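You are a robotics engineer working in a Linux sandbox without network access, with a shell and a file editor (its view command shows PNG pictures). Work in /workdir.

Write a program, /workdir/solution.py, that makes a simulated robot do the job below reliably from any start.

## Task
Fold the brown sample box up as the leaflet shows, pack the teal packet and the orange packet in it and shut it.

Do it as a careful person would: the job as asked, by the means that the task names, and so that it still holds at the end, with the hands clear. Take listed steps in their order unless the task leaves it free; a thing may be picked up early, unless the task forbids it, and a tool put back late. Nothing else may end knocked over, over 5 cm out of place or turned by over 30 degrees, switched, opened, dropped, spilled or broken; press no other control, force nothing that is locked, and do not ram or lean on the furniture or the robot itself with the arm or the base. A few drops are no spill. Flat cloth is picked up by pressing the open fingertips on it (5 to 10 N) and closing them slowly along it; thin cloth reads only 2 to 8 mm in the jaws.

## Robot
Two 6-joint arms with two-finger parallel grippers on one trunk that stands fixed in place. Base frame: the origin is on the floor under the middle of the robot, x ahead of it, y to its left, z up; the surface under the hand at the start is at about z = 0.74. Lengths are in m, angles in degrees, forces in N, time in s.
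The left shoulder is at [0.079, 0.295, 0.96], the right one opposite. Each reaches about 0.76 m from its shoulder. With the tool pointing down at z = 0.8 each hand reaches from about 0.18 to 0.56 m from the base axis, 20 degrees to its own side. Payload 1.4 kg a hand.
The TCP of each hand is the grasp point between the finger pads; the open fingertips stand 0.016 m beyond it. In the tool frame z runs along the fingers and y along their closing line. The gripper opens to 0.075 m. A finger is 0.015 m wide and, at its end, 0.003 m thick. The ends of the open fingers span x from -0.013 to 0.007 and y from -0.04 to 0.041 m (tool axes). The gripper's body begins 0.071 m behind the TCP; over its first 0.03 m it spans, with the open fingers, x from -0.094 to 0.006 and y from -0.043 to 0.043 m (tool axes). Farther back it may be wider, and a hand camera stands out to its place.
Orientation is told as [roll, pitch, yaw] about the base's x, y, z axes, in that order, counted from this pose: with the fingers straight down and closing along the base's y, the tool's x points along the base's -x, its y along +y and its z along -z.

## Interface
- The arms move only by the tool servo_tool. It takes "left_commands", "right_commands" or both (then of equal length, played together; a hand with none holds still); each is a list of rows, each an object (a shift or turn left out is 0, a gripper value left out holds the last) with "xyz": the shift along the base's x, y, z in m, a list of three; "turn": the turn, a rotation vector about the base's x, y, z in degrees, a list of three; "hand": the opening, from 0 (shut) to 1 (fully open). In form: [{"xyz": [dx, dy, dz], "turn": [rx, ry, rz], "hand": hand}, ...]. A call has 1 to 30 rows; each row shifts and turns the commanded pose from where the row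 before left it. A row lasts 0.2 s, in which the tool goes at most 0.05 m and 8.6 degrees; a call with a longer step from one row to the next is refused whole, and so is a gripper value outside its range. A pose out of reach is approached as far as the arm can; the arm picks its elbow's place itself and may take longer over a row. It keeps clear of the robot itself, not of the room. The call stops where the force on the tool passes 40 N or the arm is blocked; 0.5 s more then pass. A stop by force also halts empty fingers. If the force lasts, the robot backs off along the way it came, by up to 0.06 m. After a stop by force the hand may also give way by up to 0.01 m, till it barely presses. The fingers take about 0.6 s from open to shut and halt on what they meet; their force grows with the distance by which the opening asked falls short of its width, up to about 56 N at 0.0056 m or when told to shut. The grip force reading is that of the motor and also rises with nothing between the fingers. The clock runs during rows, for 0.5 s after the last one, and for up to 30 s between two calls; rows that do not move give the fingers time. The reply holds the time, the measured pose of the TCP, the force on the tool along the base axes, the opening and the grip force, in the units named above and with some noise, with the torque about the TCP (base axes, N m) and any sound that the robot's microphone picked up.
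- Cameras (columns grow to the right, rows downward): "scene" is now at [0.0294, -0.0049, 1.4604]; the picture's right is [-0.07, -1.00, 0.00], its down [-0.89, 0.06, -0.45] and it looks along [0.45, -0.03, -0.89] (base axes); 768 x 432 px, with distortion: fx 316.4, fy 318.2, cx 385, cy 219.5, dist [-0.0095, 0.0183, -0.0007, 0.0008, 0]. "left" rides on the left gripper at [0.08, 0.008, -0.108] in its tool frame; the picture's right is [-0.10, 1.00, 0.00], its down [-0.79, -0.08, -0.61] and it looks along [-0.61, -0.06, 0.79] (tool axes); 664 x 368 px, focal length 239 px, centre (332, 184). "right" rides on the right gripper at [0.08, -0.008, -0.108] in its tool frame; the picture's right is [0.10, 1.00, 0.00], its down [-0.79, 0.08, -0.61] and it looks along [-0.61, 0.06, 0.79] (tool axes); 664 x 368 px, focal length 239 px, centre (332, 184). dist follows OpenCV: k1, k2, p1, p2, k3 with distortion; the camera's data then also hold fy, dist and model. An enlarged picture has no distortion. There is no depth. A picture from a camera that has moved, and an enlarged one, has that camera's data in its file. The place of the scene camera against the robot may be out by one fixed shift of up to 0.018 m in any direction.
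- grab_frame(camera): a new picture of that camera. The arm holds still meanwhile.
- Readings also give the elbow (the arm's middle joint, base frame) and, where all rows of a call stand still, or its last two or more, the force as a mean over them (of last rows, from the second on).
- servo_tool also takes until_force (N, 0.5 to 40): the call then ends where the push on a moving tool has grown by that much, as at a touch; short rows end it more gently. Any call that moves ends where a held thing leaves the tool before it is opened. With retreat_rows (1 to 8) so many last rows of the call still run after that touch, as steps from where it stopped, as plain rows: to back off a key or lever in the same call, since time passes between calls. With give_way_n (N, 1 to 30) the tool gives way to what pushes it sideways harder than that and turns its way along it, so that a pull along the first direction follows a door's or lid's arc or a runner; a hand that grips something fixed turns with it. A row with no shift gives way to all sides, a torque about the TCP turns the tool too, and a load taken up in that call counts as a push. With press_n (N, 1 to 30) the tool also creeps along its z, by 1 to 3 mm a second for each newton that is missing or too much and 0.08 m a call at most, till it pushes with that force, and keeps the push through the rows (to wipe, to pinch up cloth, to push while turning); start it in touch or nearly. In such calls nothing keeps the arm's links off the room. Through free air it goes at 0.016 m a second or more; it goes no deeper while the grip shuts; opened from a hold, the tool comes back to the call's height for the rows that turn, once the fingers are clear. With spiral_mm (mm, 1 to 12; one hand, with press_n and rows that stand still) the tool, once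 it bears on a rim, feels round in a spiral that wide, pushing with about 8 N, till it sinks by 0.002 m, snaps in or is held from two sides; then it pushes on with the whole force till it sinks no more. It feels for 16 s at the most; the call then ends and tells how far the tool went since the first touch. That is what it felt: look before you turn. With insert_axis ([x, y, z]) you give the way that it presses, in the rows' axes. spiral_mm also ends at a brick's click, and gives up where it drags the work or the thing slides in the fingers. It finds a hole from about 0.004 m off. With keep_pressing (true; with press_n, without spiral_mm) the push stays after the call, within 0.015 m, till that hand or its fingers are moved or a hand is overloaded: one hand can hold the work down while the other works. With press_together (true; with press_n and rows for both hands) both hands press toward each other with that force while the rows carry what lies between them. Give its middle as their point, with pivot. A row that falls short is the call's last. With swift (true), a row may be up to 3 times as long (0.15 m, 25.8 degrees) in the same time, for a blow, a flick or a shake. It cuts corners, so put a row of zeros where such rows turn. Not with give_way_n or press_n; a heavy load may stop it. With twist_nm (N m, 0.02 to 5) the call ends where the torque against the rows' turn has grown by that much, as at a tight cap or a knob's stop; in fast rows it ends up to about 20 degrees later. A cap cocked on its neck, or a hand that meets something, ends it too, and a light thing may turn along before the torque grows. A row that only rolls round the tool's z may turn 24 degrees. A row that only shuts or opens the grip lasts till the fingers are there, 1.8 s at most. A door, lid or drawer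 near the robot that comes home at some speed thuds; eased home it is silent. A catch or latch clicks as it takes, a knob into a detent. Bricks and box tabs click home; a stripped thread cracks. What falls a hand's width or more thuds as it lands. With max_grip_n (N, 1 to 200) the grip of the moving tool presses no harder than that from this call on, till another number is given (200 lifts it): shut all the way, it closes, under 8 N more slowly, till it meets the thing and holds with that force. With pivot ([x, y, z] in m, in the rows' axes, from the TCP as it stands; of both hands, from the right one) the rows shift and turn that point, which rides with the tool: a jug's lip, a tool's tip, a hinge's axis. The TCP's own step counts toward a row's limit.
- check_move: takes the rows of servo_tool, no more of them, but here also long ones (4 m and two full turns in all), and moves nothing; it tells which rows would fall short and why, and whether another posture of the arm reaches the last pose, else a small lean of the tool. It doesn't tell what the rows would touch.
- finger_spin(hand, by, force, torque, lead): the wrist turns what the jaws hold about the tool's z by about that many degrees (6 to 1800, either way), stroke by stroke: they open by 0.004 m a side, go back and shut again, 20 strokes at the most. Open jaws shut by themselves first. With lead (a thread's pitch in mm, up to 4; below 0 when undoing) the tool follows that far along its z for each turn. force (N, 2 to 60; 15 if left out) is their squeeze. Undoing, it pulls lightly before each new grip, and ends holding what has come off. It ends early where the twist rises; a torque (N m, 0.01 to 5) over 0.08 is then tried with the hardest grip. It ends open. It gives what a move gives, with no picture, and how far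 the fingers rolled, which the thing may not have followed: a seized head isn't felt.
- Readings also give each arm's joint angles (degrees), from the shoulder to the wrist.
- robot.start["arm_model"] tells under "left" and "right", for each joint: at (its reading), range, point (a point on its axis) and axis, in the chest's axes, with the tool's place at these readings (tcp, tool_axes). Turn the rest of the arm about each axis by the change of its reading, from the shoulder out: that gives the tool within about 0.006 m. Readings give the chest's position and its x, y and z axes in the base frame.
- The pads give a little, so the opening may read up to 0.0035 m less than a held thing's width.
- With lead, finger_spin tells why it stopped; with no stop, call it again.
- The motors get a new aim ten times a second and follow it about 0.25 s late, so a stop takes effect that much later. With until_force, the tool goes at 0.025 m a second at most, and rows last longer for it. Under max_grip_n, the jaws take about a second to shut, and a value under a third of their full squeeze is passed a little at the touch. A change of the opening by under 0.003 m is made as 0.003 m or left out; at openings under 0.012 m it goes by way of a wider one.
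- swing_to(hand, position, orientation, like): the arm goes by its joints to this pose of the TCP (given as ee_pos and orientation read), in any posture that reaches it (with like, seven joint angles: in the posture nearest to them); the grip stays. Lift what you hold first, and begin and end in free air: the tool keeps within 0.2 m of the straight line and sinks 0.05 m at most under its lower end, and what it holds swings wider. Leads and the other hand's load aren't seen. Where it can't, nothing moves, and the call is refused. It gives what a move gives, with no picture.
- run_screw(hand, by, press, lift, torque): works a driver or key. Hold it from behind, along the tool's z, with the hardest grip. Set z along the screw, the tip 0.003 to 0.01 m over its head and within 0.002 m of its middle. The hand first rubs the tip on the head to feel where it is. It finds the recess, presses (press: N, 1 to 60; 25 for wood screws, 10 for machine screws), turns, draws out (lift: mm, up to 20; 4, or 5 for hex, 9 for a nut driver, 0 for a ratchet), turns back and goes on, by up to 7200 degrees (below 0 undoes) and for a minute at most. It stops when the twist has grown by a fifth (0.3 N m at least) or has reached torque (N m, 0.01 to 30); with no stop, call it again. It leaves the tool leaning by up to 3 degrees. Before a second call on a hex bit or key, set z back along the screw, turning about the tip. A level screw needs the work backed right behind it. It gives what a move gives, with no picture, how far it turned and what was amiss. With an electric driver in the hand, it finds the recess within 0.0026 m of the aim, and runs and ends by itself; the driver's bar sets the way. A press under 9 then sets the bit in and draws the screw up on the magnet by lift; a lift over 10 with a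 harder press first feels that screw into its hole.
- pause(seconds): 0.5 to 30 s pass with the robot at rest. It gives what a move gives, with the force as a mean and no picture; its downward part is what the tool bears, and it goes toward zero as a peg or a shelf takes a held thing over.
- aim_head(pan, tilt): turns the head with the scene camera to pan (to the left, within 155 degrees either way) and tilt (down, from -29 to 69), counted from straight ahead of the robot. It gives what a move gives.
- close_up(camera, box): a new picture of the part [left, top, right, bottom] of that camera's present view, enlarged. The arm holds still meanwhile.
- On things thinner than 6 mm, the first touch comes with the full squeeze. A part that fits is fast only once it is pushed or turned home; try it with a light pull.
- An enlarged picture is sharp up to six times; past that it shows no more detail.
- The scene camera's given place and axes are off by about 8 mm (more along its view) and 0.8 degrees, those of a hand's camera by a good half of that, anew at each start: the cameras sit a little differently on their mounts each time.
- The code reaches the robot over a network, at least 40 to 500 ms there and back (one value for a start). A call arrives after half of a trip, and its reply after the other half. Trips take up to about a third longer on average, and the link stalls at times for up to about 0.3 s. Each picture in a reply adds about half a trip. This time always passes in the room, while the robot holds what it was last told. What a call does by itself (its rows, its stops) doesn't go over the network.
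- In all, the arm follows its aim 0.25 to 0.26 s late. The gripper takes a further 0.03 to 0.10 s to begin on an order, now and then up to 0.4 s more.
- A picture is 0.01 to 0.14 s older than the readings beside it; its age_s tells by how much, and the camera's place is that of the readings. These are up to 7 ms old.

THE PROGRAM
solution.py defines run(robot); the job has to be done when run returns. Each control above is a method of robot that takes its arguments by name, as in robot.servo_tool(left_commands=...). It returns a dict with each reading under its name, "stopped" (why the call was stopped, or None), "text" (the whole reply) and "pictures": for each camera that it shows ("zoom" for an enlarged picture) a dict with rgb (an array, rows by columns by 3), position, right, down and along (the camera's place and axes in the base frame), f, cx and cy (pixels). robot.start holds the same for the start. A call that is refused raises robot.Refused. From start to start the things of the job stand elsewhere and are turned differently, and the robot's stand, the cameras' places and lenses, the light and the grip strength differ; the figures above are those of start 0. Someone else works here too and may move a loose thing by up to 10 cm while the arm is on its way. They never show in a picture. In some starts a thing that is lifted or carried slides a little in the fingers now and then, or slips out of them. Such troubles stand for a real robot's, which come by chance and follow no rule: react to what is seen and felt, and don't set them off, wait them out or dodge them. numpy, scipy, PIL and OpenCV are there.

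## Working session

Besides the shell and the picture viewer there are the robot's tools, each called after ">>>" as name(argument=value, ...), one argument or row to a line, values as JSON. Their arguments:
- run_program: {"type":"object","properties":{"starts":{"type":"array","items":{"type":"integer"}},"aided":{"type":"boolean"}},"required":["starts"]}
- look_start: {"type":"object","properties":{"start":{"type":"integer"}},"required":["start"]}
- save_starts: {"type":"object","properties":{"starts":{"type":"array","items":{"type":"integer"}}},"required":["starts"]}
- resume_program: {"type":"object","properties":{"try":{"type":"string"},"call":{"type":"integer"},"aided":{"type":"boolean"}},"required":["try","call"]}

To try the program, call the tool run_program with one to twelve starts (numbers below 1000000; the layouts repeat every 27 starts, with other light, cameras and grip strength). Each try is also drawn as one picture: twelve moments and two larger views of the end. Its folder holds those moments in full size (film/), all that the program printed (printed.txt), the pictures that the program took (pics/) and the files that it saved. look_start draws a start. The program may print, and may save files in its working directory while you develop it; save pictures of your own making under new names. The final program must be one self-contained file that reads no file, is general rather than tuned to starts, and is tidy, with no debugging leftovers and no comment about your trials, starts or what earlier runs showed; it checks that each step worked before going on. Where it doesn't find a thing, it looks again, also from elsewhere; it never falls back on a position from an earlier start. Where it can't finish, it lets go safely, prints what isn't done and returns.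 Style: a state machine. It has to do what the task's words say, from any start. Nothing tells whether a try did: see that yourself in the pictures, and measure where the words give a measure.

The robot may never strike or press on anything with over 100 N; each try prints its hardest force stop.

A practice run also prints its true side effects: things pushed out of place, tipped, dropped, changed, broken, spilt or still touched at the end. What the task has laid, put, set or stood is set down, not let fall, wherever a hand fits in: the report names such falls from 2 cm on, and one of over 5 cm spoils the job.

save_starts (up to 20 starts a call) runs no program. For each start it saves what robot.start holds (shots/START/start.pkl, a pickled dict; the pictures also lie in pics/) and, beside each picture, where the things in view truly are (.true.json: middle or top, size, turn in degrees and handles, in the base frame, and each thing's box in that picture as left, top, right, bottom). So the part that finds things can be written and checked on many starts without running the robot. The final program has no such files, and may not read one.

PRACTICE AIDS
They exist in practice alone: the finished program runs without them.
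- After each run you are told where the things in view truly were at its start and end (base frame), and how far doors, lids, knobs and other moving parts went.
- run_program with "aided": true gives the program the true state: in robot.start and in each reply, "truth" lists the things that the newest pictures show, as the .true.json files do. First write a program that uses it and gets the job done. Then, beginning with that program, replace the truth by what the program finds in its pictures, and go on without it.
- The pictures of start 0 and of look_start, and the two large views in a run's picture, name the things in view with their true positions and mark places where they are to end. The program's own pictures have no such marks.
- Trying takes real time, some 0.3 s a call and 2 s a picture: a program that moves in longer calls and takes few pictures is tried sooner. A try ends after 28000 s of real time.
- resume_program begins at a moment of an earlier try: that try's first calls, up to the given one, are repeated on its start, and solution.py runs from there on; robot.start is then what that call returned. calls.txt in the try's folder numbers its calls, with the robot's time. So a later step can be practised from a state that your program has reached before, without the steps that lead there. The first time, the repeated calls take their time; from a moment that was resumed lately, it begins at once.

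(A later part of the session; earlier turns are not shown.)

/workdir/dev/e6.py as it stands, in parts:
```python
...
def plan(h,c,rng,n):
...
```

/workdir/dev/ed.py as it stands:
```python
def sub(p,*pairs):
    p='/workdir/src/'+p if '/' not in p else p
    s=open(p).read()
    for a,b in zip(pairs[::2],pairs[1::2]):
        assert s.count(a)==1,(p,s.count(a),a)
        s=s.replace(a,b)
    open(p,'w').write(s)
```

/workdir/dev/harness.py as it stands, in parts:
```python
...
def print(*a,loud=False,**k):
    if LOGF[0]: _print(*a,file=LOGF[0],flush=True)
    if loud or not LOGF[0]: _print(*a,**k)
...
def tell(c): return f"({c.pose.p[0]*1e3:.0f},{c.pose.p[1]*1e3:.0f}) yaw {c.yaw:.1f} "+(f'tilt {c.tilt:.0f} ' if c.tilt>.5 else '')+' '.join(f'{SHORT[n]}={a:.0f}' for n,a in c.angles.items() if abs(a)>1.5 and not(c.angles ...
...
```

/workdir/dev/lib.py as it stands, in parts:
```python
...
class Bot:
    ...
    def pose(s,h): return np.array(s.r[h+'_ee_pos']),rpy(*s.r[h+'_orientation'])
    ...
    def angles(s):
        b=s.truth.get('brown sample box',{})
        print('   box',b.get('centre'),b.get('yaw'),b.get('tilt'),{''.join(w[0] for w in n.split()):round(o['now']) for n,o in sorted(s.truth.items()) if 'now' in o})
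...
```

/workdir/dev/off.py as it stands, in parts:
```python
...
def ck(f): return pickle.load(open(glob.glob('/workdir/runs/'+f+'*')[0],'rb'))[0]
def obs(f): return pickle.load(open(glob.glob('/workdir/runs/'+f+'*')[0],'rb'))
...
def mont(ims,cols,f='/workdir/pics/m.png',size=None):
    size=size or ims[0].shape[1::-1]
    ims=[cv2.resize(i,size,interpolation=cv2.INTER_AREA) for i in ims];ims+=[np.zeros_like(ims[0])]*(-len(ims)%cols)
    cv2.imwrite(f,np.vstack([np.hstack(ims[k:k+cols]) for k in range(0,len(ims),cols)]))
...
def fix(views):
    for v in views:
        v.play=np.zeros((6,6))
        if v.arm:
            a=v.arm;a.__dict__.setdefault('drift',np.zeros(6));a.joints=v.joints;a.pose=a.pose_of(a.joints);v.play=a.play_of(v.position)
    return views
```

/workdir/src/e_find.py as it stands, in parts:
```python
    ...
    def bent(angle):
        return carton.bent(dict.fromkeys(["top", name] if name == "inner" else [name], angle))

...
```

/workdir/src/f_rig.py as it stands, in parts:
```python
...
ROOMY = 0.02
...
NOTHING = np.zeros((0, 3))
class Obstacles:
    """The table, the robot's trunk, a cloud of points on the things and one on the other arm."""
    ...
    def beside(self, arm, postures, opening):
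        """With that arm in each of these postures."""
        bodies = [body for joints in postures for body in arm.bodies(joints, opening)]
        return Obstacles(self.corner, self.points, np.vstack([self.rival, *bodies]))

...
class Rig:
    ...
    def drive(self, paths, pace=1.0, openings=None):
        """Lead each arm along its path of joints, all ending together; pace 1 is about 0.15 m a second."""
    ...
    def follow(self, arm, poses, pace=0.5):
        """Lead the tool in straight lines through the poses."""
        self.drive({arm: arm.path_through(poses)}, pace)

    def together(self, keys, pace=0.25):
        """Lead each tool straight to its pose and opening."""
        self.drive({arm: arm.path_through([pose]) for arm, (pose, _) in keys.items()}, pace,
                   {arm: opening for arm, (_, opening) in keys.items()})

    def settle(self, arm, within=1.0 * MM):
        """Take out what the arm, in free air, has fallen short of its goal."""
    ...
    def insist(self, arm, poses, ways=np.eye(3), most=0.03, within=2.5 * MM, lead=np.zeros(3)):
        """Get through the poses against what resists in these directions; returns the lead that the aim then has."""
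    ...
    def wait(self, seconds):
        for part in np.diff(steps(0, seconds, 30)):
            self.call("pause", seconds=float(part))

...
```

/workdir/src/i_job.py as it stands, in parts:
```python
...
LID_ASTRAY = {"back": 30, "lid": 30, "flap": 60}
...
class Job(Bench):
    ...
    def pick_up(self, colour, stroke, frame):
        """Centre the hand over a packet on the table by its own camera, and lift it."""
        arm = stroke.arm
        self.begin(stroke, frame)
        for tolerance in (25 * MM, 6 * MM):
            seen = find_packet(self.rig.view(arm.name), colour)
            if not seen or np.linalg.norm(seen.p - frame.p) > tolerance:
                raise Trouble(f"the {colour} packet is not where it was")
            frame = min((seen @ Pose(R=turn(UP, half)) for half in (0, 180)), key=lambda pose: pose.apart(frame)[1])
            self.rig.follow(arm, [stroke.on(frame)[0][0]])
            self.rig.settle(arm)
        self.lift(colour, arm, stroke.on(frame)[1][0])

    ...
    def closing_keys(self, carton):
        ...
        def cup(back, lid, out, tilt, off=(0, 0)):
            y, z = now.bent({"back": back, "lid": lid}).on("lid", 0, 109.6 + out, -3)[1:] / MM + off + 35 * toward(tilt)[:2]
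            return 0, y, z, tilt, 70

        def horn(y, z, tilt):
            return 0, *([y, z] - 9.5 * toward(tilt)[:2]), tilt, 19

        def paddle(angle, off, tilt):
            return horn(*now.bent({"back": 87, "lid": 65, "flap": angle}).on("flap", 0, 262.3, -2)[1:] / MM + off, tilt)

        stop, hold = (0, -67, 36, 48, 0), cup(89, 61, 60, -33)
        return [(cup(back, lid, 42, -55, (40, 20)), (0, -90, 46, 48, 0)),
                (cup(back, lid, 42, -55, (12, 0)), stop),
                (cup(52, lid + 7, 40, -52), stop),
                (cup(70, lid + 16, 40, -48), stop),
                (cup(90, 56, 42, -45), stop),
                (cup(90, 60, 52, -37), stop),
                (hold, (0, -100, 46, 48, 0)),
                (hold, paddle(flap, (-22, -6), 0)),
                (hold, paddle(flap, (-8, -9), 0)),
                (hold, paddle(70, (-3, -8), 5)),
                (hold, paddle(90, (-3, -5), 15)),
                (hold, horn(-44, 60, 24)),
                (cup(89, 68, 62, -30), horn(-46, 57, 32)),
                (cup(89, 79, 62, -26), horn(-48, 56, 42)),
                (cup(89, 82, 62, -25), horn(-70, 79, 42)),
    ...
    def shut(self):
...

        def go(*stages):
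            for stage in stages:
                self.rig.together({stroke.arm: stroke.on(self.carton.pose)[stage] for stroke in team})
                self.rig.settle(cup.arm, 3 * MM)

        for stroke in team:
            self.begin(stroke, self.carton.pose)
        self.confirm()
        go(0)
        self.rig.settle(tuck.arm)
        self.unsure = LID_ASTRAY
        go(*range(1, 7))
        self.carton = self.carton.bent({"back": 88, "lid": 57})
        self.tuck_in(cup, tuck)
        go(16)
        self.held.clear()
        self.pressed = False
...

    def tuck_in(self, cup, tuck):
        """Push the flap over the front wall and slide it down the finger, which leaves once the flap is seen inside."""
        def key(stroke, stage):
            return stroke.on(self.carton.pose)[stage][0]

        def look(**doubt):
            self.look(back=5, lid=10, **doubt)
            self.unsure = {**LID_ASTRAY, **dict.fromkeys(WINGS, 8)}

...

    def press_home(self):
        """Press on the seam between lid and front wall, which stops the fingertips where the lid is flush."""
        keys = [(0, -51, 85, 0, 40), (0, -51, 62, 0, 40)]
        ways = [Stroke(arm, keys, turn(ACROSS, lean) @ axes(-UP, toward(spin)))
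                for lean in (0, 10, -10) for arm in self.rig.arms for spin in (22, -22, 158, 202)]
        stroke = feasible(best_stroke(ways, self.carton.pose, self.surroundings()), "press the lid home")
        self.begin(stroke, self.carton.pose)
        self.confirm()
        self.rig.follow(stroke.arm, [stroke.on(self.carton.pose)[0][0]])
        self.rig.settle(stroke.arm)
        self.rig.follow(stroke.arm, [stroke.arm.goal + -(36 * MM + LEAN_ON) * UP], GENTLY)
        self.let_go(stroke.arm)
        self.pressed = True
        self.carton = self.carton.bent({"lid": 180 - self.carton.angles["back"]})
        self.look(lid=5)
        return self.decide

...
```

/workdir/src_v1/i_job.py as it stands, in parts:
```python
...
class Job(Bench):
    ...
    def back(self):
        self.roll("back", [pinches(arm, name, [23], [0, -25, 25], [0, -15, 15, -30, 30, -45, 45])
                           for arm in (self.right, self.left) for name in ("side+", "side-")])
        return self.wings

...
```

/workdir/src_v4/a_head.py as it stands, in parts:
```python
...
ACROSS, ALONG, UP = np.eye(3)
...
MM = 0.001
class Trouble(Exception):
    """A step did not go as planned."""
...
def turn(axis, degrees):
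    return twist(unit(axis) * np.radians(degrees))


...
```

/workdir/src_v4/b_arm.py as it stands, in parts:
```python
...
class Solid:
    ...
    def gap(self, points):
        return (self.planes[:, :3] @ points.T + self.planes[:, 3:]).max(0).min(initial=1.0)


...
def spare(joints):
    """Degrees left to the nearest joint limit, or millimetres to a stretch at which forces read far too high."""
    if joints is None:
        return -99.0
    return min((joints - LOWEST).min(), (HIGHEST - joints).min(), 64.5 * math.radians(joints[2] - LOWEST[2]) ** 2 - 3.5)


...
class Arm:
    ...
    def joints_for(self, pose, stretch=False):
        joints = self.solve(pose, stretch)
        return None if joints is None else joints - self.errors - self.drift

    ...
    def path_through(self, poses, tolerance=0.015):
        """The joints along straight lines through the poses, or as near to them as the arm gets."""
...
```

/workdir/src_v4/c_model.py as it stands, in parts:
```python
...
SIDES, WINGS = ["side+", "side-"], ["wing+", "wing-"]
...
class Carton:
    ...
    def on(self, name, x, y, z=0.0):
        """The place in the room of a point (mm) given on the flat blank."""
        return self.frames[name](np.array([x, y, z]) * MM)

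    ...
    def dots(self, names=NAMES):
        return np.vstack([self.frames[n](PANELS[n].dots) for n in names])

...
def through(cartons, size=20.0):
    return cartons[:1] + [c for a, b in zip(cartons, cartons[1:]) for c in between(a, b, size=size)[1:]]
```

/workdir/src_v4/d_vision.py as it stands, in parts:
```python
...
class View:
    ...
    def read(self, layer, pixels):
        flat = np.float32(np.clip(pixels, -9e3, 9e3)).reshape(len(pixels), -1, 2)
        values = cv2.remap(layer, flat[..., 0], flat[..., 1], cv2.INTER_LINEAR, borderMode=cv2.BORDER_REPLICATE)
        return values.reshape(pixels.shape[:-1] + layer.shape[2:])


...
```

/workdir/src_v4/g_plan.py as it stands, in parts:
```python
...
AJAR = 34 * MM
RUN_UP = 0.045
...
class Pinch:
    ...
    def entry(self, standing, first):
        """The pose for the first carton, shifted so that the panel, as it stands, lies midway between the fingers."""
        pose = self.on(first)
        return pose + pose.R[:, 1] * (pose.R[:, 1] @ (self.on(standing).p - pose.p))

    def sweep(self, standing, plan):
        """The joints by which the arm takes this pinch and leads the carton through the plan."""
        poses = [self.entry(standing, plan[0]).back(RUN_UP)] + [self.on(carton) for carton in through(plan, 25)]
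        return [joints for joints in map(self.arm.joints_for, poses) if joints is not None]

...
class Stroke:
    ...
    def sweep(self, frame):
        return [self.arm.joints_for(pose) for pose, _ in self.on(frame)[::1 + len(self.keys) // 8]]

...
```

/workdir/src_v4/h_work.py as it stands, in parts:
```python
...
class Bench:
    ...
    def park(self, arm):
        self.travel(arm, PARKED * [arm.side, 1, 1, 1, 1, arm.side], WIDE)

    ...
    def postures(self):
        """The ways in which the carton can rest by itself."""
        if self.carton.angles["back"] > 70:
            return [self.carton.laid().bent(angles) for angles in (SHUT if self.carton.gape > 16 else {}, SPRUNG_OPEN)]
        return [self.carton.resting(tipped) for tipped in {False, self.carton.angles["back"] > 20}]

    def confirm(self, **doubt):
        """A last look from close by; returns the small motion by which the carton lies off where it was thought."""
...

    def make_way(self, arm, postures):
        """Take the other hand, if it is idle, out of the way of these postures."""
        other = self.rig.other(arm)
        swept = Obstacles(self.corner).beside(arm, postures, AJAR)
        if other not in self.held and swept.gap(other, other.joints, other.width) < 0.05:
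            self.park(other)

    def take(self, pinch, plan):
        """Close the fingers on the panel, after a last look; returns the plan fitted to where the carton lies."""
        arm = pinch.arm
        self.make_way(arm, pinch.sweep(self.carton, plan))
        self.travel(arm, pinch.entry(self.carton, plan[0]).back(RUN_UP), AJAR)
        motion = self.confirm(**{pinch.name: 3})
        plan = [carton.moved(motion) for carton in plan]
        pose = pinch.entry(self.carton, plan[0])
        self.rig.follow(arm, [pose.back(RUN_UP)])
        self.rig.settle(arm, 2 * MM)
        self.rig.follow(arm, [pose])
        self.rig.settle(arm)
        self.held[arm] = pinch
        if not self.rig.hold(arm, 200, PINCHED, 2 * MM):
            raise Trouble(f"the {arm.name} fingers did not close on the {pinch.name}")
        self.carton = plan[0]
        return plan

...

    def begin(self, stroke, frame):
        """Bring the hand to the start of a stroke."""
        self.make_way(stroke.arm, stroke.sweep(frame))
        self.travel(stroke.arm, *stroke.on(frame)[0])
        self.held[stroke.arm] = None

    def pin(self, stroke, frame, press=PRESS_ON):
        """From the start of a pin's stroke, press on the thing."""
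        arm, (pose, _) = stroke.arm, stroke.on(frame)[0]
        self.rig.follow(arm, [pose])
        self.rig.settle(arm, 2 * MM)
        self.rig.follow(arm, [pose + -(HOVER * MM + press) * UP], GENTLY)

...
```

```bash
cd /workdir && sed -n 1,150p src/b_arm.py; sed -n 1,100p src/f_rig.py
```

```text
# ---------------------------------------------------------------- the arms

UPPER_ARM, FOREARM, WRIST, ELBOW_SET = 0.264, 0.25225, 0.074, 103.755
WRIST_IN_TOOL = np.array([-0.044, 0.0, -0.16625])
LOWEST = np.array([-120, -88, 14, -88, -88, -118.0])
HIGHEST = np.array([120, 118, 175, 88, 88, 118.0])
INSIDE = np.array([0.5, 0.5, 11, 0.5, 0.5, 0.5])
DRAWING_IN = np.array([0, -0.49, 1, -0.51, 0, 0])
FRICTION_LAG = np.array([0.25, 0.85, 0.55, 0.5, 0.5, 0.35])
GREATEST_LAG = 2.8
STIFFNESS = np.array([75, 75, 80, 14, 12, 10.0])
LINK_RADII = np.array([42, 46, 60, 72, 56, 46, 42, 42, 50, 44, 36, 40, 40]) * MM
BALL = np.array([unit(v) for v in itertools.product((-1, 0, 1), repeat=3) if any(v)])
TIP = 16 * MM
WIDE = 75 * MM


class Solid:
    """A convex piece of the hand, from rectangles (z, x from, x to, y from, y to) in mm along the tool."""

    def __init__(self, *sections):
        self.corners = np.array([[x, y, z] for z, x0, x1, y0, y1 in sections
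                                 for x in (x0, x1) for y in (y0, y1)]) * MM
        self.planes = np.unique(ConvexHull(self.corners).equations.round(6), axis=0)
        self.skin = np.unique(np.vstack([steps(a, b, 12 * MM) for a, b in itertools.combinations(self.corners, 2)
                                         if (np.abs(np.array([a, b]) @ self.planes[:, :3].T + self.planes[:, 3])
                                             < 1e-5).all(0).sum() > 1]).round(4), axis=0)

    def gap(self, points):
        return (self.planes[:, :3] @ points.T + self.planes[:, 3:]).max(0).min(initial=1.0)


FINGER = [Solid((16, -5, 7, 0, 3), (-19, -38, 7, 0, 15.7)), Solid((-19, -38, 7, 0, 15.7), (-71, -94, 7, 0, 35))]
BODY = [Solid((-71, -94, 6, -43, 43), (-101, -94, 6, -43, 43)),
        Solid((-101, -94, -12, -31, 31), (-118, -94, -12, -31, 31)),
        Solid((-118, -75, -13, -31, 31), (-200, -75, -13, -31, 31)),
        Solid((-90, 62, 100, -24, 24), (-130, 62, 100, -24, 24)),
        Solid((-105, -13, 70, -16, 16), (-130, -13, 70, -16, 16))]
FINGER_SKIN, BODY_SKIN = (np.vstack([solid.skin for solid in solids]) for solids in (FINGER, BODY))


def hand_skin(pose, opening):
    finger = FINGER_SKIN + [0, opening / 2, 0]
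    return pose(np.vstack([finger, finger * [1, -1, 1], BODY_SKIN]))


def hand_gaps(pose, opening, points):
    """How far the points keep from the fingers and from the rest of the hand."""
    local = (points - pose.p) @ pose.R
    local = local[(np.abs(local - [0, 0, -0.09]) < [0.14, 0.11, 0.15]).all(1)]
    beside = np.column_stack([local[:, 0], np.abs(local[:, 1]) - opening / 2, local[:, 2]])
    return min(solid.gap(beside) for solid in FINGER), min(solid.gap(local) for solid in BODY)


def tips_at(point, R):
    """The tool pose that has the middle of the fingertips at the point."""
    return Pose(point, R).back(TIP)


def spare(joints):
    """Degrees left to the nearest joint limit, or millimetres to a stretch at which forces read far too high."""
    if joints is None:
        return -99.0
    return min((joints - LOWEST).min(), (HIGHEST - joints).min(), 64.5 * math.radians(joints[2] - LOWEST[2]) ** 2 - 3.5)


def bounded(joints):
    """These joints brought inside their limits, with the arm drawn in if it is stretched."""
    return np.clip(joints + max(0.0, (LOWEST + INSIDE - joints)[2]) * DRAWING_IN, LOWEST + INSIDE, HIGHEST - INSIDE)


def rows_between(start, end):
    shift, spin = end.p - start.p, np.degrees(twist_of(end.R @ start.R.T))
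    count = 1 + int(max(np.linalg.norm(shift) / 0.048, np.linalg.norm(spin) / 8.4))
    return [{"xyz": (shift / count).tolist(), "turn": (spin / count).tolist()} for _ in range(count)]


class Arm:
    """One arm: its kinematics, the errors found in its readings, and what it was last told.

    Joints (degrees) are azimuth, shoulder, elbow, wrist pitch, wrist side and roll, as they read.
    Poses are true ones unless they are called read.
    """

    def __init__(self, name, reply):
        self.name = name
        self.side = 1 if name == "left" else -1
        self.foot = np.array([0.06, 0.3 * self.side, 0.96])
        self.errors, self.drift = np.zeros(6), np.zeros(6)
        self.mount = Pose()
        self.edges = np.array([-FRICTION_LAG, FRICTION_LAG])
        self.take(reply)
        self.opening = min(self.width, WIDE)
        self.holds = False
        self.mishaps = []
        self.forget_aim()

    def take(self, reply):
        turned = Rotation.from_euler("xyz", reply[self.name + "_orientation"], degrees=True).as_matrix()
        self.read = Pose(reply[self.name + "_ee_pos"], turned @ np.diag([-1.0, 1.0, -1.0]))
        self.joints = self.solve(self.read, stretch=True)
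        self.pose = self.pose_of(self.joints)
        self.width = reply[self.name + "_gripper_width"]

    def forget_aim(self):
        self.aim, self.wanted, self.way = self.read, self.joints, np.zeros(6)

    @property
    def goal(self):
        return self.pose_of(self.wanted)

    def chain(self, joints):
        """Elbow, end of the forearm, wrist centre and tool pose."""
        azimuth, shoulder, elbow, pitch, side, roll = np.radians(joints)
        ahead = np.array([math.cos(azimuth), math.sin(azimuth), 0.0])
        left = np.array([-ahead[1], ahead[0], 0.0])

        def rising(angle):
            return ahead * math.cos(angle) + UP * math.sin(angle)

        slope = math.pi / 2 - shoulder - elbow - pitch
        first = self.foot + 0.02 * ahead + UPPER_ARM * rising(math.pi / 2 - shoulder)
        second = first + FOREARM * rising(math.radians(ELBOW_SET) - shoulder - elbow)
        centre = second + WRIST * rising(slope)
        z = rising(slope) * math.cos(side) + left * math.sin(side)
        x, y = rising(slope - math.pi / 2), left * math.cos(side) - rising(slope) * math.sin(side)
        R = np.array([x * math.cos(roll) + y * math.sin(roll), y * math.cos(roll) - x * math.sin(roll), z]).T
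        return first, second, centre, Pose(centre - R @ WRIST_IN_TOOL, R)

    def solve(self, pose, stretch=False):
        """The joints for a read pose, or None where it is too far."""
        w = pose(WRIST_IN_TOOL) - self.foot
        azimuth = math.atan2(w[1], w[0])
        ahead = np.array([math.cos(azimuth), math.sin(azimuth), 0.0])
        x, y, z = pose.R.T
        side = math.asin(min(1.0, max(-1.0, z[1] * ahead[0] - z[0] * ahead[1])))
        slope = math.atan2(z[2], z @ ahead)
        slope -= 2 * math.pi * (slope > math.pi / 2)
        out, high = w @ ahead - 0.02 - WRIST * math.cos(slope), w[2] - WRIST * math.sin(slope)
        span = math.hypot(out, high)
        cosine = (UPPER_ARM ** 2 + span ** 2 - FOREARM ** 2) / (2 * UPPER_ARM * span)
        if cosine > 1 and not stretch:
            return None
        upper = math.atan2(high, out) + math.acos(min(1.0, cosine))
        fore = math.atan2(high - UPPER_ARM * math.sin(upper), out - UPPER_ARM * math.cos(upper))
        plain = ahead * math.sin(slope) - UP * math.cos(slope)
        set_off = math.radians(ELBOW_SET - 90)
        return np.degrees([azimuth, math.pi / 2 - upper, set_off + upper - fore, fore - set_off - slope, side,


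# ---------------------------------------------------------------- keeping clear

TRUNK = np.array([[x, y, z] for x in (-0.1, 0.145) for y in (-0.36, 0.36) for z in (0.86, 0.9)])
TRUNK_FRONT = 0.165
ROOMY = 0.02
ELBOW_ROOM = 0.012
NOTHING = np.zeros((0, 3))


class Obstacles:
    """The table, the robot's trunk, a cloud of points on the things and one on the other arm."""

    def __init__(self, corner, points=NOTHING, rival=NOTHING):
        self.corner, self.points, self.rival = corner, points, rival

    def plus(self, *clouds):
        return Obstacles(self.corner, np.vstack([self.points, *clouds]), self.rival)

    def beside(self, arm, postures, opening):
        """With that arm in each of these postures."""
        bodies = [body for joints in postures for body in arm.bodies(joints, opening)]
        return Obstacles(self.corner, self.points, np.vstack([self.rival, *bodies]))

    def above_table(self, points):
        return np.max([points[:, 2] - TABLE, self.corner[0] - points[:, 0], self.corner[1] - points[:, 1]], axis=0)

    def gaps(self, arm, joints, opening):
        """How far the fingers, and the rest of the arm, keep clear."""
        pose, links = arm.pose_of(joints), arm.links(joints)
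        skin = hand_skin(pose, opening)
        fixed = np.minimum(self.above_table(skin), skin[:, 0] - TRUNK_FRONT)
        count = 2 * len(FINGER_SKIN)
        beyond = np.minimum(self.above_table(links), (links - TRUNK[-1])[:, ::2].max(1)) - LINK_RADII
        found = [(fixed[:count].min(), min(fixed[count:].min(), beyond.min()))]
        for points, room in ((self.points, 0.0), (self.rival, ELBOW_ROOM)):
            fingers, body = hand_gaps(pose, opening, points)
            found.append((fingers - room, min(body, (cdist(points, links) - LINK_RADII).min(initial=1.0)) - room))
        return np.min(found, axis=0)

    def gap(self, arm, joints, opening):
        return min(self.gaps(arm, joints, opening))


def route(arm, goal, obstacles, opening):
    """A path of joints from where the arm is to the goal that keeps clear of the obstacles."""
    ends = [(arm.pose_of(q), obstacles.gap(arm, q, opening)) for q in (arm.wanted, goal)]
    rng = np.random.default_rng(0)

    def clear(joints, care):
        pose = arm.pose_of(joints)
        needed = min(care * ROOMY, *(gap - 2 * MM + care * 0.15 * max(0.0, pose.apart(end)[0] - 0.01) for end, gap in ends))
        return obstacles.gap(arm, joints, opening) > needed

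    def above(pose, joints, daring):
        lifted = arm.joints_for(pose.back(rng.uniform(0, 0.08)) + UP * rng.uniform(0, 0.14)
                                + rng.normal(0, 0.08 * daring, 3))
        if spare(lifted) < 2:
            lifted = joints - [0, rng.uniform(4, 25), 0, 0, 0, 0]
        return bounded(lifted + rng.normal(0, 8 * daring, 6))

    found = []
    for attempt in range(1500):
        stations = [arm.wanted, goal]
        if attempt:
            stations[1:1] = [above(pose, q, min(1.0, attempt / 200)) for (pose, _), q in zip(ends, stations)]
        if attempt > 30 and attempt % 2:
            stations.insert(2, bounded((stations[1] + stations[2]) / 2 + rng.normal([0, -20, 0, 0, 0, 0], 15)))
        path = np.vstack([steps(a, b, 1.5)[1:] for a, b in zip(stations, stations[1:])])
        if all(clear(q, np.interp(attempt, [400, 1200], [1.0, 0.4])) for q in rng.permutation(path)):
            found.append(path)
        if found and (not attempt or attempt > 400 or len(found) == 3):
            break
    if not found:
        raise Trouble(f"no free way for the {arm.name} arm")
    return min(found, key=len)


# ---------------------------------------------------------------- driving the robot

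STILL = {"xyz": [0, 0, 0], "turn": [0, 0, 0]}


class Rig:
    """The robot with its two arms and three cameras, in true coordinates."""

    def __init__(self, robot):
        self.robot = robot
        self.left, self.right = self.arms = Arm("left", robot.start), Arm("right", robot.start)
        self.head_mount = Pose()
        self.greys = {}
        self.clicks = 0

    def other(self, arm):
        return self.left if arm is self.right else self.right

    def call(self, name, **arguments):
        try:
            reply = getattr(self.robot, name)(**arguments)
```

```bash
cd /workdir && grep -l "force on the tool passed" runs/0[6-8]*/log.txt | while read f; do grep -H "TROUBLE.*force on the tool" $f | cut -c1-110; done; grep -H "TROUBLE.*blocked" runs/0[7-8]*/log.txt | cut -c1-120
```

```text
runs/072_start1/log.txt:TROUBLE [470] lock_front: a move was cut short (stopped in row 3 (right hand): the for
runs/073_start2/log.txt:TROUBLE [725] bend_flap: a move was cut short (stopped in row 1 (left hand): the force
runs/073_start2/log.txt:TROUBLE [728] recover: a move was cut short (stopped in row 5 (left hand): the force o
runs/073_start2/log.txt:TROUBLE [731] recover: a move was cut short (stopped in row 7 (left hand): the force o
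runs/076_start69/log.txt:TROUBLE [708] bend_flap: a move was cut short (stopped in row 1 (left hand): the forc
runs/076_start69/log.txt:TROUBLE [711] recover: a move was cut short (stopped in row 4 (left hand): the force 
runs/076_start69/log.txt:TROUBLE [714] recover: a move was cut short (stopped in row 3 (left hand): the force 
runs/076_start69/log.txt:TROUBLE [717] recover: a move was cut short (stopped in row 4 (left hand): the force 
runs/082_start13/log.txt:TROUBLE [848] lock_front: a move was cut short (stopped in row 14 (right hand): the f
runs/083_start15/log.txt:TROUBLE [773] bend_flap: a move was cut short (stopped in row 1 (left hand): the forc
runs/083_start15/log.txt:TROUBLE [776] recover: a move was cut short (stopped in row 6 (left hand): the force 
runs/083_start30/log.txt:TROUBLE [722] bend_flap: a move was cut short (stopped in row 1 (left hand): the forc
runs/083_start30/log.txt:TROUBLE [725] recover: a move was cut short (stopped in row 3 (left hand): the force 
runs/083_start8/log.txt:TROUBLE [529] lock_front: a move was cut short (stopped in row 11 (right hand): the arm was bloc
runs/083_start8/log.txt:TROUBLE [653] lock_front: a move was cut short (stopped in row 9 (right hand): the arm was block
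```

```bash
cd /workdir && cat > /tmp/a.py <<'EOF'
exec(open('dev/off.py').read())
for f in ['073_start2/ck_0725','073_start2/ck_0728','073_start2/ck_0731','076_start69/ck_0708','076_start69/ck_0711','076_start69/ck_0714','076_start69/ck_0717','083_start15/ck_0773','083_start15/ck_0776','083_start30/ck_0722','083_start30/ck_0725']:
    j=ck(f);a=j.left
    print(f,a.joints.round(1),round(spare(a.joints),1),a.pose.p.round(3),'right',j.right.pose.p.round(2))
for f in ['082_start13/ck_0848','083_start8/ck_0529','083_start8/ck_0653']:
    j=ck(f);a=j.right
    print(f,a.joints.round(1),round(spare(a.joints),1),a.pose.p.round(3))
EOF
python3 /tmp/a.py; sed -n 150,233p src/b_arm.py; sed -n 98,150p src/f_rig.py
```

```text
073_start2/ck_0725 [-22.3  78.5  25.2  44.8 -54.8  -1.8] -1.0 [ 0.544 -0.038  0.834] right [ 0.26 -0.49  0.97]
073_start2/ck_0728 [-19.5  73.6  24.4  63.6 -56.1   2.4] -1.4 [0.516 0.003 0.873] right [ 0.26 -0.49  0.97]
073_start2/ck_0731 [-14.8  62.9  22.   71.  -58.1   2.2] -2.2 [0.525 0.041 0.981] right [ 0.26 -0.49  0.97]
076_start69/ck_0708 [-18.9  73.8  29.3  51.  -54.7   3.9] 1.1 [0.54  0.006 0.855] right [ 0.25 -0.49  0.97]
076_start69/ck_0711 [-19.2  68.1  28.8  54.1 -49.3   6.9] 0.8 [0.549 0.014 0.894] right [ 0.25 -0.49  0.97]
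076_start69/ck_0714 [-19.3  67.6  26.9  57.5 -49.5   6.7] -0.2 [0.543 0.014 0.907] right [ 0.25 -0.49  0.97]
076_start69/ck_0717 [-19.2  61.2  26.2  61.9 -50.    6.7] -0.6 [0.533 0.017 0.968] right [ 0.25 -0.49  0.97]
083_start15/ck_0773 [-18.6  75.9  29.7  52.1 -56.2   3.6] 1.4 [0.532 0.009 0.837] right [ 0.25 -0.49  0.98]
083_start15/ck_0776 [-13.2  67.8  28.1  59.2 -59.5   7.7] 0.4 [0.551 0.054 0.919] right [ 0.24 -0.49  0.97]
083_start30/ck_0722 [-20.8  78.9  25.6  45.  -56.1  -0.5] -0.8 [ 0.543 -0.032  0.833] right [ 0.24 -0.49  0.97]
083_start30/ck_0725 [-20.4  76.5  29.2  45.2 -52.4   0.9] 1.0 [ 0.545 -0.019  0.83 ] right [ 0.24 -0.49  0.97]
082_start13/ck_0848 [ 20.8  16.  150.1  -0.    2.2  94.6] 23.4 [ 0.299 -0.163  0.758]
083_start8/ck_0529 [ 41.9  28.8 148.5 -52.1   2.7 -95. ] 23.0 [ 0.392 -0.058  0.804]
083_start8/ck_0653 [ 30.2  42.7 150.1 -80.6  13.8  82. ] 7.4 [ 0.368 -0.032  0.804]
        return np.degrees([azimuth, math.pi / 2 - upper, set_off + upper - fore, fore - set_off - slope, side,
                           math.atan2(-y @ plain, x @ plain)])

    def pose_of(self, joints):
        return self.chain(joints + self.errors + self.drift)[3]

    def joints_for(self, pose, stretch=False):
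        joints = self.solve(pose, stretch)
        return None if joints is None else joints - self.errors - self.drift

    def trust(self, joints):
        """A rating that is low near the postures in which this arm has just had trouble."""
        return min((0.3 + np.abs(joints - posture).max() / 30 for posture in self.mishaps), default=2.0)

    def drifted(self, drift):
        """Note by how much the joints are off, in this posture, beyond their usual errors."""
        self.drift = drift
        self.pose = self.pose_of(self.joints)

    def play_of(self, point):
        """The shift of a point that rides on the tool, and the tool's turn, for a degree of each joint."""
        motions = [self.pose_of(self.joints + joint) @ self.pose.inverse() for joint in np.eye(6)]
        return np.transpose([[*(motion(point) - point), *twist_of(motion.R)] for motion in motions])

    def path_through(self, poses, tolerance=0.015):
        """The joints along straight lines through the poses, or as near to them as the arm gets."""
        poses = [self.goal, *poses]
        poses = [pose for a, b in zip(poses, poses[1:]) for pose in a.line_to(b)]
        path = [bounded(self.joints_for(pose, stretch=True)) for pose in poses]
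        if any(self.pose_of(joints).apart(pose)[0] > tolerance for joints, pose in zip(path, poses)):
            raise Trouble(f"the {self.name} arm cannot reach that far")
        return path

    def links(self, joints):
        """Points along the middle of the arm, from above the elbow to the motor that stands out from the wrist."""
        elbow, end, centre, _ = self.chain(joints + self.errors + self.drift)
        square = turn(toward(joints[0] + 90), -90)
        knee = elbow + (end - elbow) * 0.14 + square @ (end - elbow) * 0.17
        motor = centre + square @ (centre - end)
        return np.vstack([np.linspace(self.foot, elbow, 6)[3:], np.linspace(knee, end, 6),
                          np.linspace(end, centre, 3)[1:], np.linspace(centre, motor, 3)[1:]])

    def bodies(self, joints, opening):
        """The hand and forearm, each convex piece as a set of points."""
        fingers = [(solid.skin + [0, opening / 2, 0]) * [1, s, 1] for solid in FINGER for s in (1, -1)]
        pose, balls = self.pose_of(joints), self.links(joints)[:, None] + LINK_RADII[:, None, None] * BALL
        return [pose(piece) for piece in fingers + [solid.skin for solid in BODY]] + list(np.hstack([balls[1:], balls[:-1]]))

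    def rows_to(self, joints):
        """The rows (mostly one) that bring the arm to these joints, led ahead by what friction holds back."""
        self.way = np.clip(self.way + (joints - self.wanted) / 0.15, -1, 1)
        self.wanted = joints
        lead = self.edges.mean(0) + self.way * (self.edges[1] - self.edges[0]) / 2
        before, self.aim = self.aim, self.chain(np.clip(joints + lead, LOWEST, HIGHEST))[3]
        return rows_between(before, self.aim)

    def aim_before(self, rest):
        """Where the arm aims while these of its rows are still to be run."""
        aim = self.aim
        for row in rest[::-1]:
            aim = Pose(aim.p - row["xyz"], twist(-np.radians(row["turn"])) @ aim.R)
        return aim

    def rows_back(self, rest):
        """After a stop: the rows to where the rest of the rows begin, and that rest."""
        return rows_between(self.read, self.aim_before(rest)) + rest

    def fall_short(self, rest, distance, angle):
        """Note that the row before this rest has fallen short by so much, and so will the rest."""
        aim = self.aim_before(rest)
        spin = capped(twist_of(self.read.R @ aim.R.T), math.radians(angle))
        self.aim = Pose(self.aim.p + capped(self.read.p - aim.p, distance), twist(spin) @ self.aim.R)

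    def learn_lag(self):
        """In free air: note how far each joint stopped short, and turn those that went too far."""
        lag = self.solve(self.aim, stretch=True) - self.joints
        if np.abs(lag).max() > GREATEST_LAG:
            lag = lag * GREATEST_LAG / np.abs(lag).max() / 2
            self.aim = self.chain(self.joints + lag)[3]
        for edge, sign in zip(self.edges, (-1, 1)):
            sliding = self.way * sign > 0.9
            edge[sliding] = np.clip(lag, sign * FRICTION_LAG - 1.2, sign * FRICTION_LAG + 1.2)[sliding]
        short = self.wanted - self.joints
        self.way = np.where(np.abs(short) > 0.07, np.sign(short), 0.8 * self.way)
    def call(self, name, **arguments):
        try:
            reply = getattr(self.robot, name)(**arguments)
        except self.robot.Refused as refusal:
            raise Trouble(f"{name} was refused: {refusal}") from None
        if "left_ee_pos" in reply:
            for arm in self.arms:
                arm.take(reply)
        self.clicks += sum(line.count("click") for line in reply["text"].splitlines() if line.startswith("heard"))
        return reply

    def play(self, rows, **options):
        """Run each arm's rows together."""
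        patience = 10
        while any(rows.values()):
            count = min(30, max(map(len, rows.values())))
            reply = self.call("servo_tool", **options,
                              **{arm.name + "_commands": (own + [STILL] * count)[:count] for arm, own in rows.items()})
            if reply["stopped"]:
                rows = self.after_stop(rows, reply["stopped"], patience)
            elif "out of reach" in reply["text"]:
                rows = self.after_shortfall(rows, reply["text"], patience)
            else:
                rows = {arm: own[count:] for arm, own in rows.items()}
                continue
            patience -= 1

    def after_stop(self, rows, why, patience):
        """The rows that go on, if all that happened is that card which was only being pushed left the fingers."""
        left = re.search(r"row (\d+) \((\w+) hand\): the held thing left", why)
        if left and patience and not getattr(self, left[2]).holds:
            return {arm: arm.rows_back(rows.get(arm, [])[int(left[1]) - 1:]) for arm in self.arms}
        for arm in self.arms:
            if arm in rows:
                arm.forget_aim()
            else:
                self.call("servo_tool", **{arm.name + "_commands": arm.rows_back([])})
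        raise Trouble(f"a move was cut short ({why})")

    def after_shortfall(self, rows, text, patience):
        """The rows that go on, if a row was only just out of reach."""
        shorts = re.findall(r"(left|right) hand out of reach.*?row (\d+).*?short by ([\d.]+) m and ([\d.]+) degrees", text)
        done = min((int(row) for _, row, _, _ in shorts), default=30)
        rows, slight = {arm: own[done:] for arm, own in rows.items()}, bool(shorts and patience)
        for name, _, distance, angle in shorts:
            arm = getattr(self, name)
            arm.fall_short(rows.get(arm, []), float(distance), float(angle))
            slight &= float(distance) < 0.012 and float(angle) < 6
        if slight:
            return rows
        for arm, rest in rows.items():
            arm.aim, arm.wanted = arm.aim_before(rest), arm.joints
        raise Trouble("a move led out of reach")
```

```bash
cd /workdir && sed -n 755,773p runs/083_start15/calls.txt | cut -c1-150; cat > /tmp/a.py <<'EOF'
exec(open('dev/off.py').read())
ims=[]
for n in ('0755','0764','0769'):
    views,e,d,_,t,_=obs('083_start15/obs_'+n);fix(views)
    print(tell(e),'|',tell(t))
    ims+=[v.rgb[...,::-1] for v in views]
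mont(ims,3,size=(560,320))
EOF
python3 /tmp/a.py
```

```text
755 1682.5 s grab_frame
756 1685.9 s servo_tool
757 1687.5 s servo_tool
758 1688.9 s servo_tool
759 1691.3 s servo_tool
760 1692.7 s servo_tool
761 1694.3 s servo_tool
762 1694.5 s close_up
763 1695.0 s grab_frame
764 1695.5 s grab_frame
765 1701.8 s servo_tool
766 1704.4 s servo_tool
767 1704.7 s close_up
768 1705.2 s grab_frame
769 1705.6 s grab_frame
770 1710.6 s servo_tool
771 1711.6 s servo_tool
772 1712.6 s servo_tool
773 1713.6 s servo_tool
(391,-173) yaw -71.5 b=34 w+=101 w-=104 | (398,-177) yaw -72.5 b=34 w+=100 w-=103
(380,-155) yaw -45.0 b=34 w+=101 w-=104 | (398,-169) yaw -50.1 b=33 w+=100 w-=103
(391,-166) yaw -49.7 b=33 w+=101 w-=104 | (399,-177) yaw -56.4 b=38 w+=100 w-=103
```

View /workdir/pics/m.png

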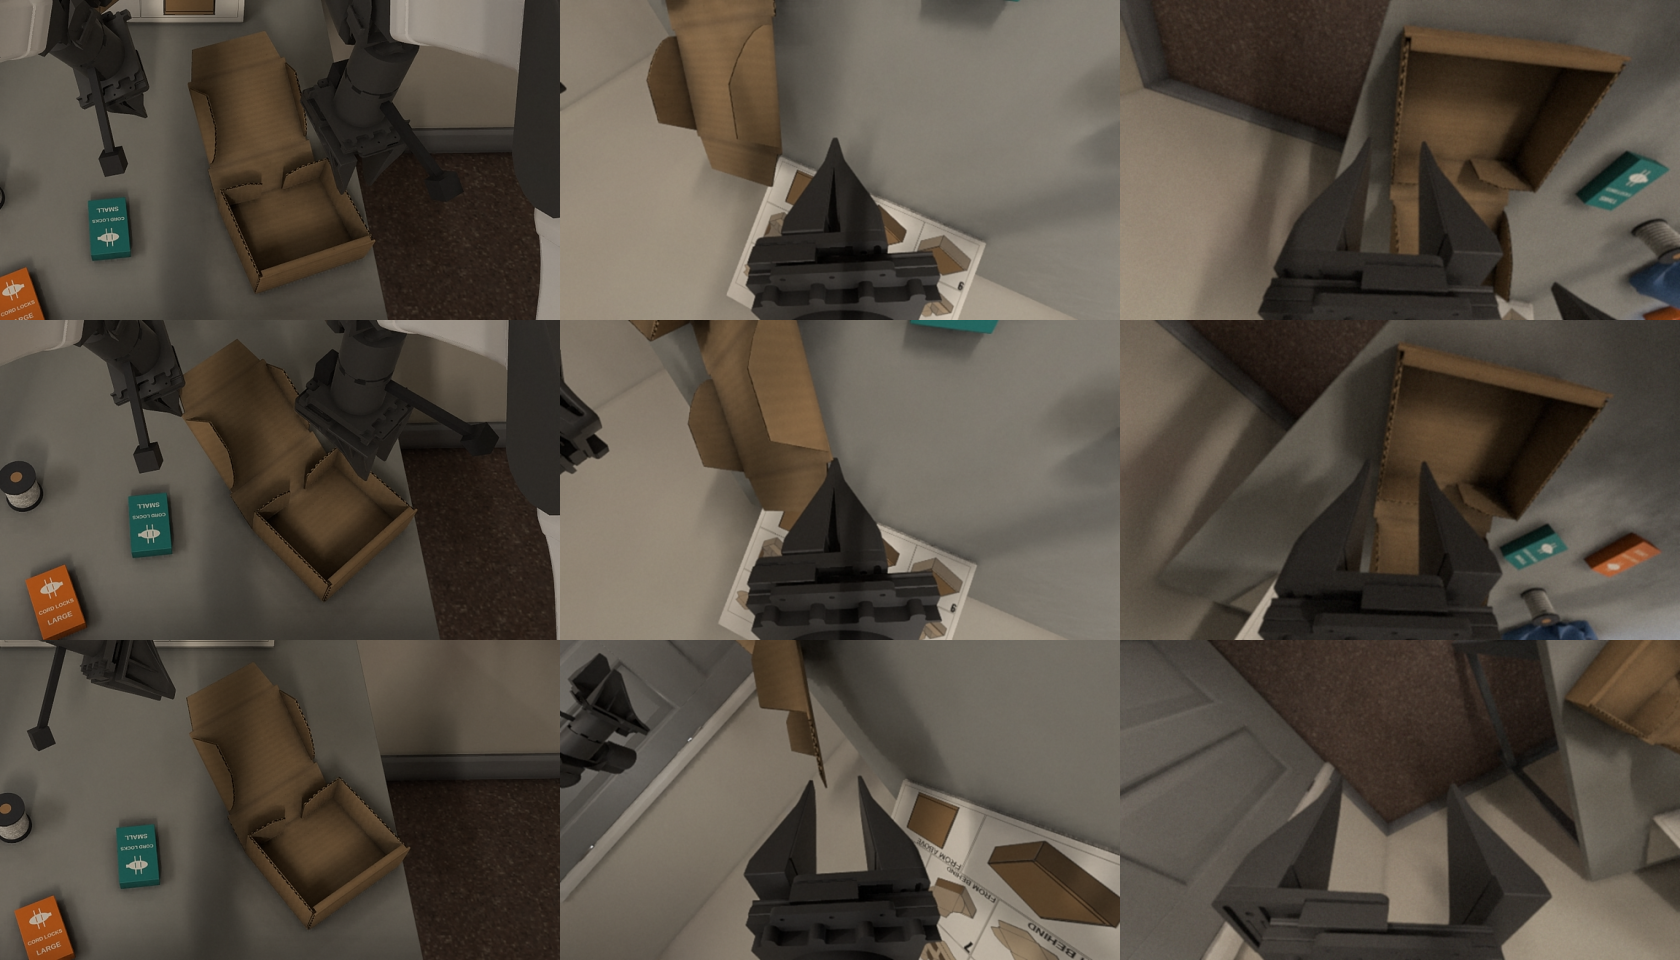

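```bash
cd /workdir && cat > /tmp/e.py <<'EOF'
import sys; sys.path.insert(0,'dev')
from ed import sub
sub('b_arm.py','** 2 - 3.5)','** 2 - 5)')
sub('h_work.py','''    def make_way(self, arm, postures):
        """Take the other hand, if it is idle, out of the way of these postures."""
        other = self.rig.other(arm)
        swept = Obstacles(self.corner).beside(arm, postures, AJAR)
        if other not in self.held and swept.gap(other, other.joints, other.width) < 0.05:
            self.park(other)
''','''    def make_way(self, arm, postures, swept=NOTHING):
        """Take the other hand, if it is idle, out of the way of these postures and of what they move."""
        other = self.rig.other(arm)
        zones = (Obstacles(self.corner).beside(arm, postures, AJAR), 0.05), (Obstacles(self.corner, swept), ROOMY)
        if other not in self.held and any(zone.gap(other, other.joints, other.width) < room for zone, room in zones):
            self.park(other)
''','''        self.make_way(arm, pinch.sweep(self.carton, plan))
''','''        self.make_way(arm, pinch.sweep(self.carton, plan), np.vstack([carton.dots() for carton in through(plan, 15)]))
''','''        pose = pinch.entry(self.carton, plan[0])
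        self.rig.follow(arm, [pose.back(RUN_UP)])
''','''        pose = pinch.entry(self.carton, plan[0])
        if min(spare(arm.joints_for(pose.back(way))) for way in (0, RUN_UP)) < -0.5:
            raise Trouble(f"the {pinch.name} has moved out of reach")
        self.rig.follow(arm, [pose.back(RUN_UP)])
''','''    def begin(self, stroke, frame):
        """Bring the hand to the start of a stroke."""
        self.make_way(stroke.arm, stroke.sweep(frame))
''','''    def begin(self, stroke, frame, swept=NOTHING):
        """Bring the hand to the start of a stroke."""
        self.make_way(stroke.arm, stroke.sweep(frame), swept)
''','''        self.begin(stroke, frame)
        self.pin(stroke, frame, press)
''','''        self.begin(stroke, frame, np.vstack([own + part * shift for part in (0.5, 1)]))
        self.pin(stroke, frame, press)
''')
sub('i_job.py','''        stop, hold = (0, -67, 36, 48, 0), cup(89, 61, 60, -33)
''','''        stop, hold = (0, -67, 36, 48, 0), cup(89, 63, 58, -34)
''','''                (cup(90, 60, 52, -37), stop),
                (hold, (0, -100, 46, 48, 0)),''','''                (hold, stop),
                (hold, (0, -100, 46, 48, 0)),''',
'''        def go(*stages):
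            for stage in stages:
                self.rig.together({stroke.arm: stroke.on(self.carton.pose)[stage] for stroke in team})
                self.rig.settle(cup.arm, 3 * MM)

        for stroke in team:
            self.begin(stroke, self.carton.pose)
        self.confirm()
        go(0)
        self.rig.settle(tuck.arm)
        self.unsure = LID_ASTRAY
        go(*range(1, 7))
        self.carton = self.carton.bent({"back": 88, "lid": 57})
        self.tuck_in(cup, tuck)
        go(16)
''','''        def go(stage, movers=team):
            self.rig.together({stroke.arm: stroke.on(self.carton.pose)[stage] for stroke in movers})
            self.rig.settle(movers[0].arm, 3 * MM)

        for stroke in team:
            self.begin(stroke, self.carton.pose)
        self.confirm()
        go(0)
        self.rig.settle(tuck.arm)
        self.unsure = LID_ASTRAY
        for stage in range(1, 6):
            go(stage)
        self.rig.wait(60)
        go(6, [tuck])
        self.carton = self.carton.bent({"back": 88, "lid": 60})
        for _ in range(2):
            go(7, [tuck])
            self.watch_lid()
        if self.carton.gape > 42:
            raise Trouble("the lid has not come down far enough")
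        self.tuck_in(cup, tuck)
        go(16)
''')
s=open('src/i_job.py').read()
a=s.index('    def tuck_in(');b=s.index('    def press_home(')
s=s[:a]+'''    def watch_lid(self, **doubt):
        self.look(back=5, lid=10, **doubt)
        self.unsure = {**LID_ASTRAY, **dict.fromkeys(WINGS, 8)}

    def tuck_in(self, cup, tuck):
        """Push the flap over the front wall and slide it down the finger, which leaves once the flap is seen inside."""
        def key(stroke, stage):
            return stroke.on(self.carton.pose)[stage][0]

        def check(lid, flap):
            self.carton = self.carton.bent({"lid": lid, "flap": flap})
            self.watch_lid(flap=20)
            if self.carton.angles["flap"] - self.carton.gape < 30:
                raise Trouble("the flap does not hang down")

        inward = [self.carton.pose.R @ turn(ACROSS, 24) @ ALONG]
        self.rig.follow(tuck.arm, [key(tuck, stage) for stage in (8, 9, 10)], 0.25)
        push, press = self.rig.insist(tuck.arm, [key(tuck, 11)], inward), np.zeros(3)
        check(self.carton.angles["lid"], 90)
        for stage, lid in ((12, 66), (13, 76), (13, 78), (13, 78)):
            press = self.rig.insist(cup.arm, [key(cup, stage)], [UP], 0.045, lead=press)
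            push = self.rig.insist(tuck.arm, [key(tuck, stage)], inward, lead=push)
            check(lid, 105)
            if self.carton.gape < 16:
                break
        if self.carton.gape > 19:
            raise Trouble("the flap does not slide in")
        self.rig.drive({cup.arm: cup.arm.path_through([key(cup, 14) + press / 2], 0.04),
                        tuck.arm: tuck.arm.path_through([key(tuck, 14), key(tuck, 15)], 0.04)}, 0.25)
        self.rig.insist(cup.arm, [key(cup, 15)], [UP], 0.045, 1.5 * MM, press / 2)

'''+s[b:]
open('src/i_job.py','w').write(s)
EOF
python3 /tmp/e.py && python3 dev/build.py maxt=2 x=dev/x.py ck=083_start49/869,083_start34/935
cat > /tmp/sh.sh <<'EOF'
grep -v -E "hist|insist" runs/$1*/log.txt | cut -c1-150 | awk '/=== .* shut/{f=1} /^ \[/&&NR==1{f=1} f' | awk '!/ S /||/\[(9[0-9]|8[0-9]|7[0-9]), (5|6|7|8|9)[0-9],/' | head -${2:-45}
EOF
```

```text
/workdir/runs/083_start49/ck_0869_shut.pkl 1831.7
/workdir/runs/083_start34/ck_0935_shut.pkl 1787.0
```

>>> resume_program(
  try="083_start49",
  call=869,
  aided=true,
)

```text
start 49: the program ran to its end; ended at 2031 s after 87 calls; force stops 0; side effects: none; picture: runs/088_start49/film.png
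truly, at the start (base frame, m): brown sample box middle [0.385, -0.028, 0.741], turned -97.0 degrees; teal packet middle [0.303, 0.211, 0.749], turned 120.0 degrees; brown sample box inside top [0.387, -0.028, 0.743], turned -97.0 degrees; orange packet middle [0.445, 0.185, 0.749], turned 98.0 degrees; brown sample box right front ear middle [0.286, -0.111, 0.741], turned to -0.0 degrees (shut 90.0, open 0.0); brown sample box front wall middle [0.3, -0.017, 0.741], turned to -0.0 degrees (shut 90.0, open 0.0); brown sample box right side middle [0.372, -0.123, 0.741], turned to -0.0 degrees (shut 90.0, open 0.0); brown sample box wall top middle [0.273, -0.013, 0.741], turned to -0.0 degrees (shut 90.0, open 0.0); brown sample box inner wall middle [0.246, -0.01, 0.741], turned to 0.0 degrees (shut 90.0, open 0.0); brown sample box right back ear middle [0.457, -0.134, 0.741], turned to 0.0 degrees (shut 90.0, open 0.0); brown sample box back wall middle [0.47, -0.039, 0.741], turned to -0.0 degrees (shut 90.0, open 0.0); brown sample box left front ear middle [0.311, 0.078, 0.741], turned to -0.0 degrees (shut 90.0, open 0.0); brown sample box left side middle [0.397, 0.067, 0.741], turned to -0.0 degrees (shut 90.0, open 0.0); brown sample box left back ear middle [0.482, 0.056, 0.741], turned to 0.0 degrees (shut 90.0, open 0.0); brown sample box right lid wing middle [0.541, -0.134, 0.741], turned to 0.0 degrees (shut 90.0, open 0.0); brown sample box lid middle [0.55, -0.05, 0.741], turned to -0.0 degrees (shut 90.0, open 0.0)
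truly, at the end (base frame, m): brown sample box middle [0.426, -0.098, 0.741], turned -164.0 degrees; blue shorts middle [0.494, 0.581, 0.773], its own corners (two of the hem, then the upper outer ends) [[0.448, 0.591, 0.741], [0.457, 0.462, 0.741], [0.561, 0.463, 0.746], [0.587, 0.611, 0.742]], the middle of its top edge [0.514, 0.505, 0.741], 18% lying open; spool of white cord middle [0.45, 0.31, 0.763], turned -180.0 degrees; brown sample box right back ear middle [0.399, -0.166, 0.765], turned to 90.3 degrees (shut 90.0, open 0.0); brown sample box back wall middle [0.443, -0.158, 0.766], turned to 87.4 degrees (shut 90.0, open 0.0); brown sample box right lid wing middle [0.366, -0.119, 0.773], turned to 99.3 degrees (shut 90.0, open 0.0); brown sample box right side middle [0.357, -0.117, 0.766], turned to 90.1 degrees (shut 90.0, open 0.0)
truly, parts that move: brown sample box right front ear turns from 90 (shut) to 0 (open) degrees: -0 at the start, -0 to 90 on the way, 89.6 at the end; brown sample box front wall turns from 90 (shut) to 0 (open) degrees: -0 at the start, -0 to 90.4 on the way, 89.5 at the end; brown sample box right side turns from 90 (shut) to 0 (open) degrees: -0 at the start, -0 to 90.1 on the way, 90.1 at the end; brown sample box wall top turns from 90 (shut) to 0 (open) degrees: -0 at the start, -0 to 80.4 on the way, 80.4 at the end; brown sample box inner wall turns from 90 (shut) to 0 (open) degrees: 0 at the start, 0 to 98.7 on the way, 98.6 at the end; brown sample box right back ear turns from 90 (shut) to 0 (open) degrees: 0 at the start, 0 to 90.3 on the way, 90.3 at the end; brown sample box back wall turns from 90 (shut) to 0 (open) degrees: -0 at the start, -0 to 90.5 on the way, 87.4 at the end; brown sample box left front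 ear turns from 90 (shut) to 0 (open) degrees: -0 at the start, -0 to -0 on the way, -0 at the end
TRUE [89.5, 80.4, 98.6, 87.4, 91.9, 87.6] [[32.0, 11.0, 11.0], [-25.0, 6.0, 11.0]]
END 956 real=329 shut press_home finish | ('(430,-97) yaw -163.8 b=90 l=88 fl=90 w+=98 w-=104', 'gape', np.float64(1.9))
```

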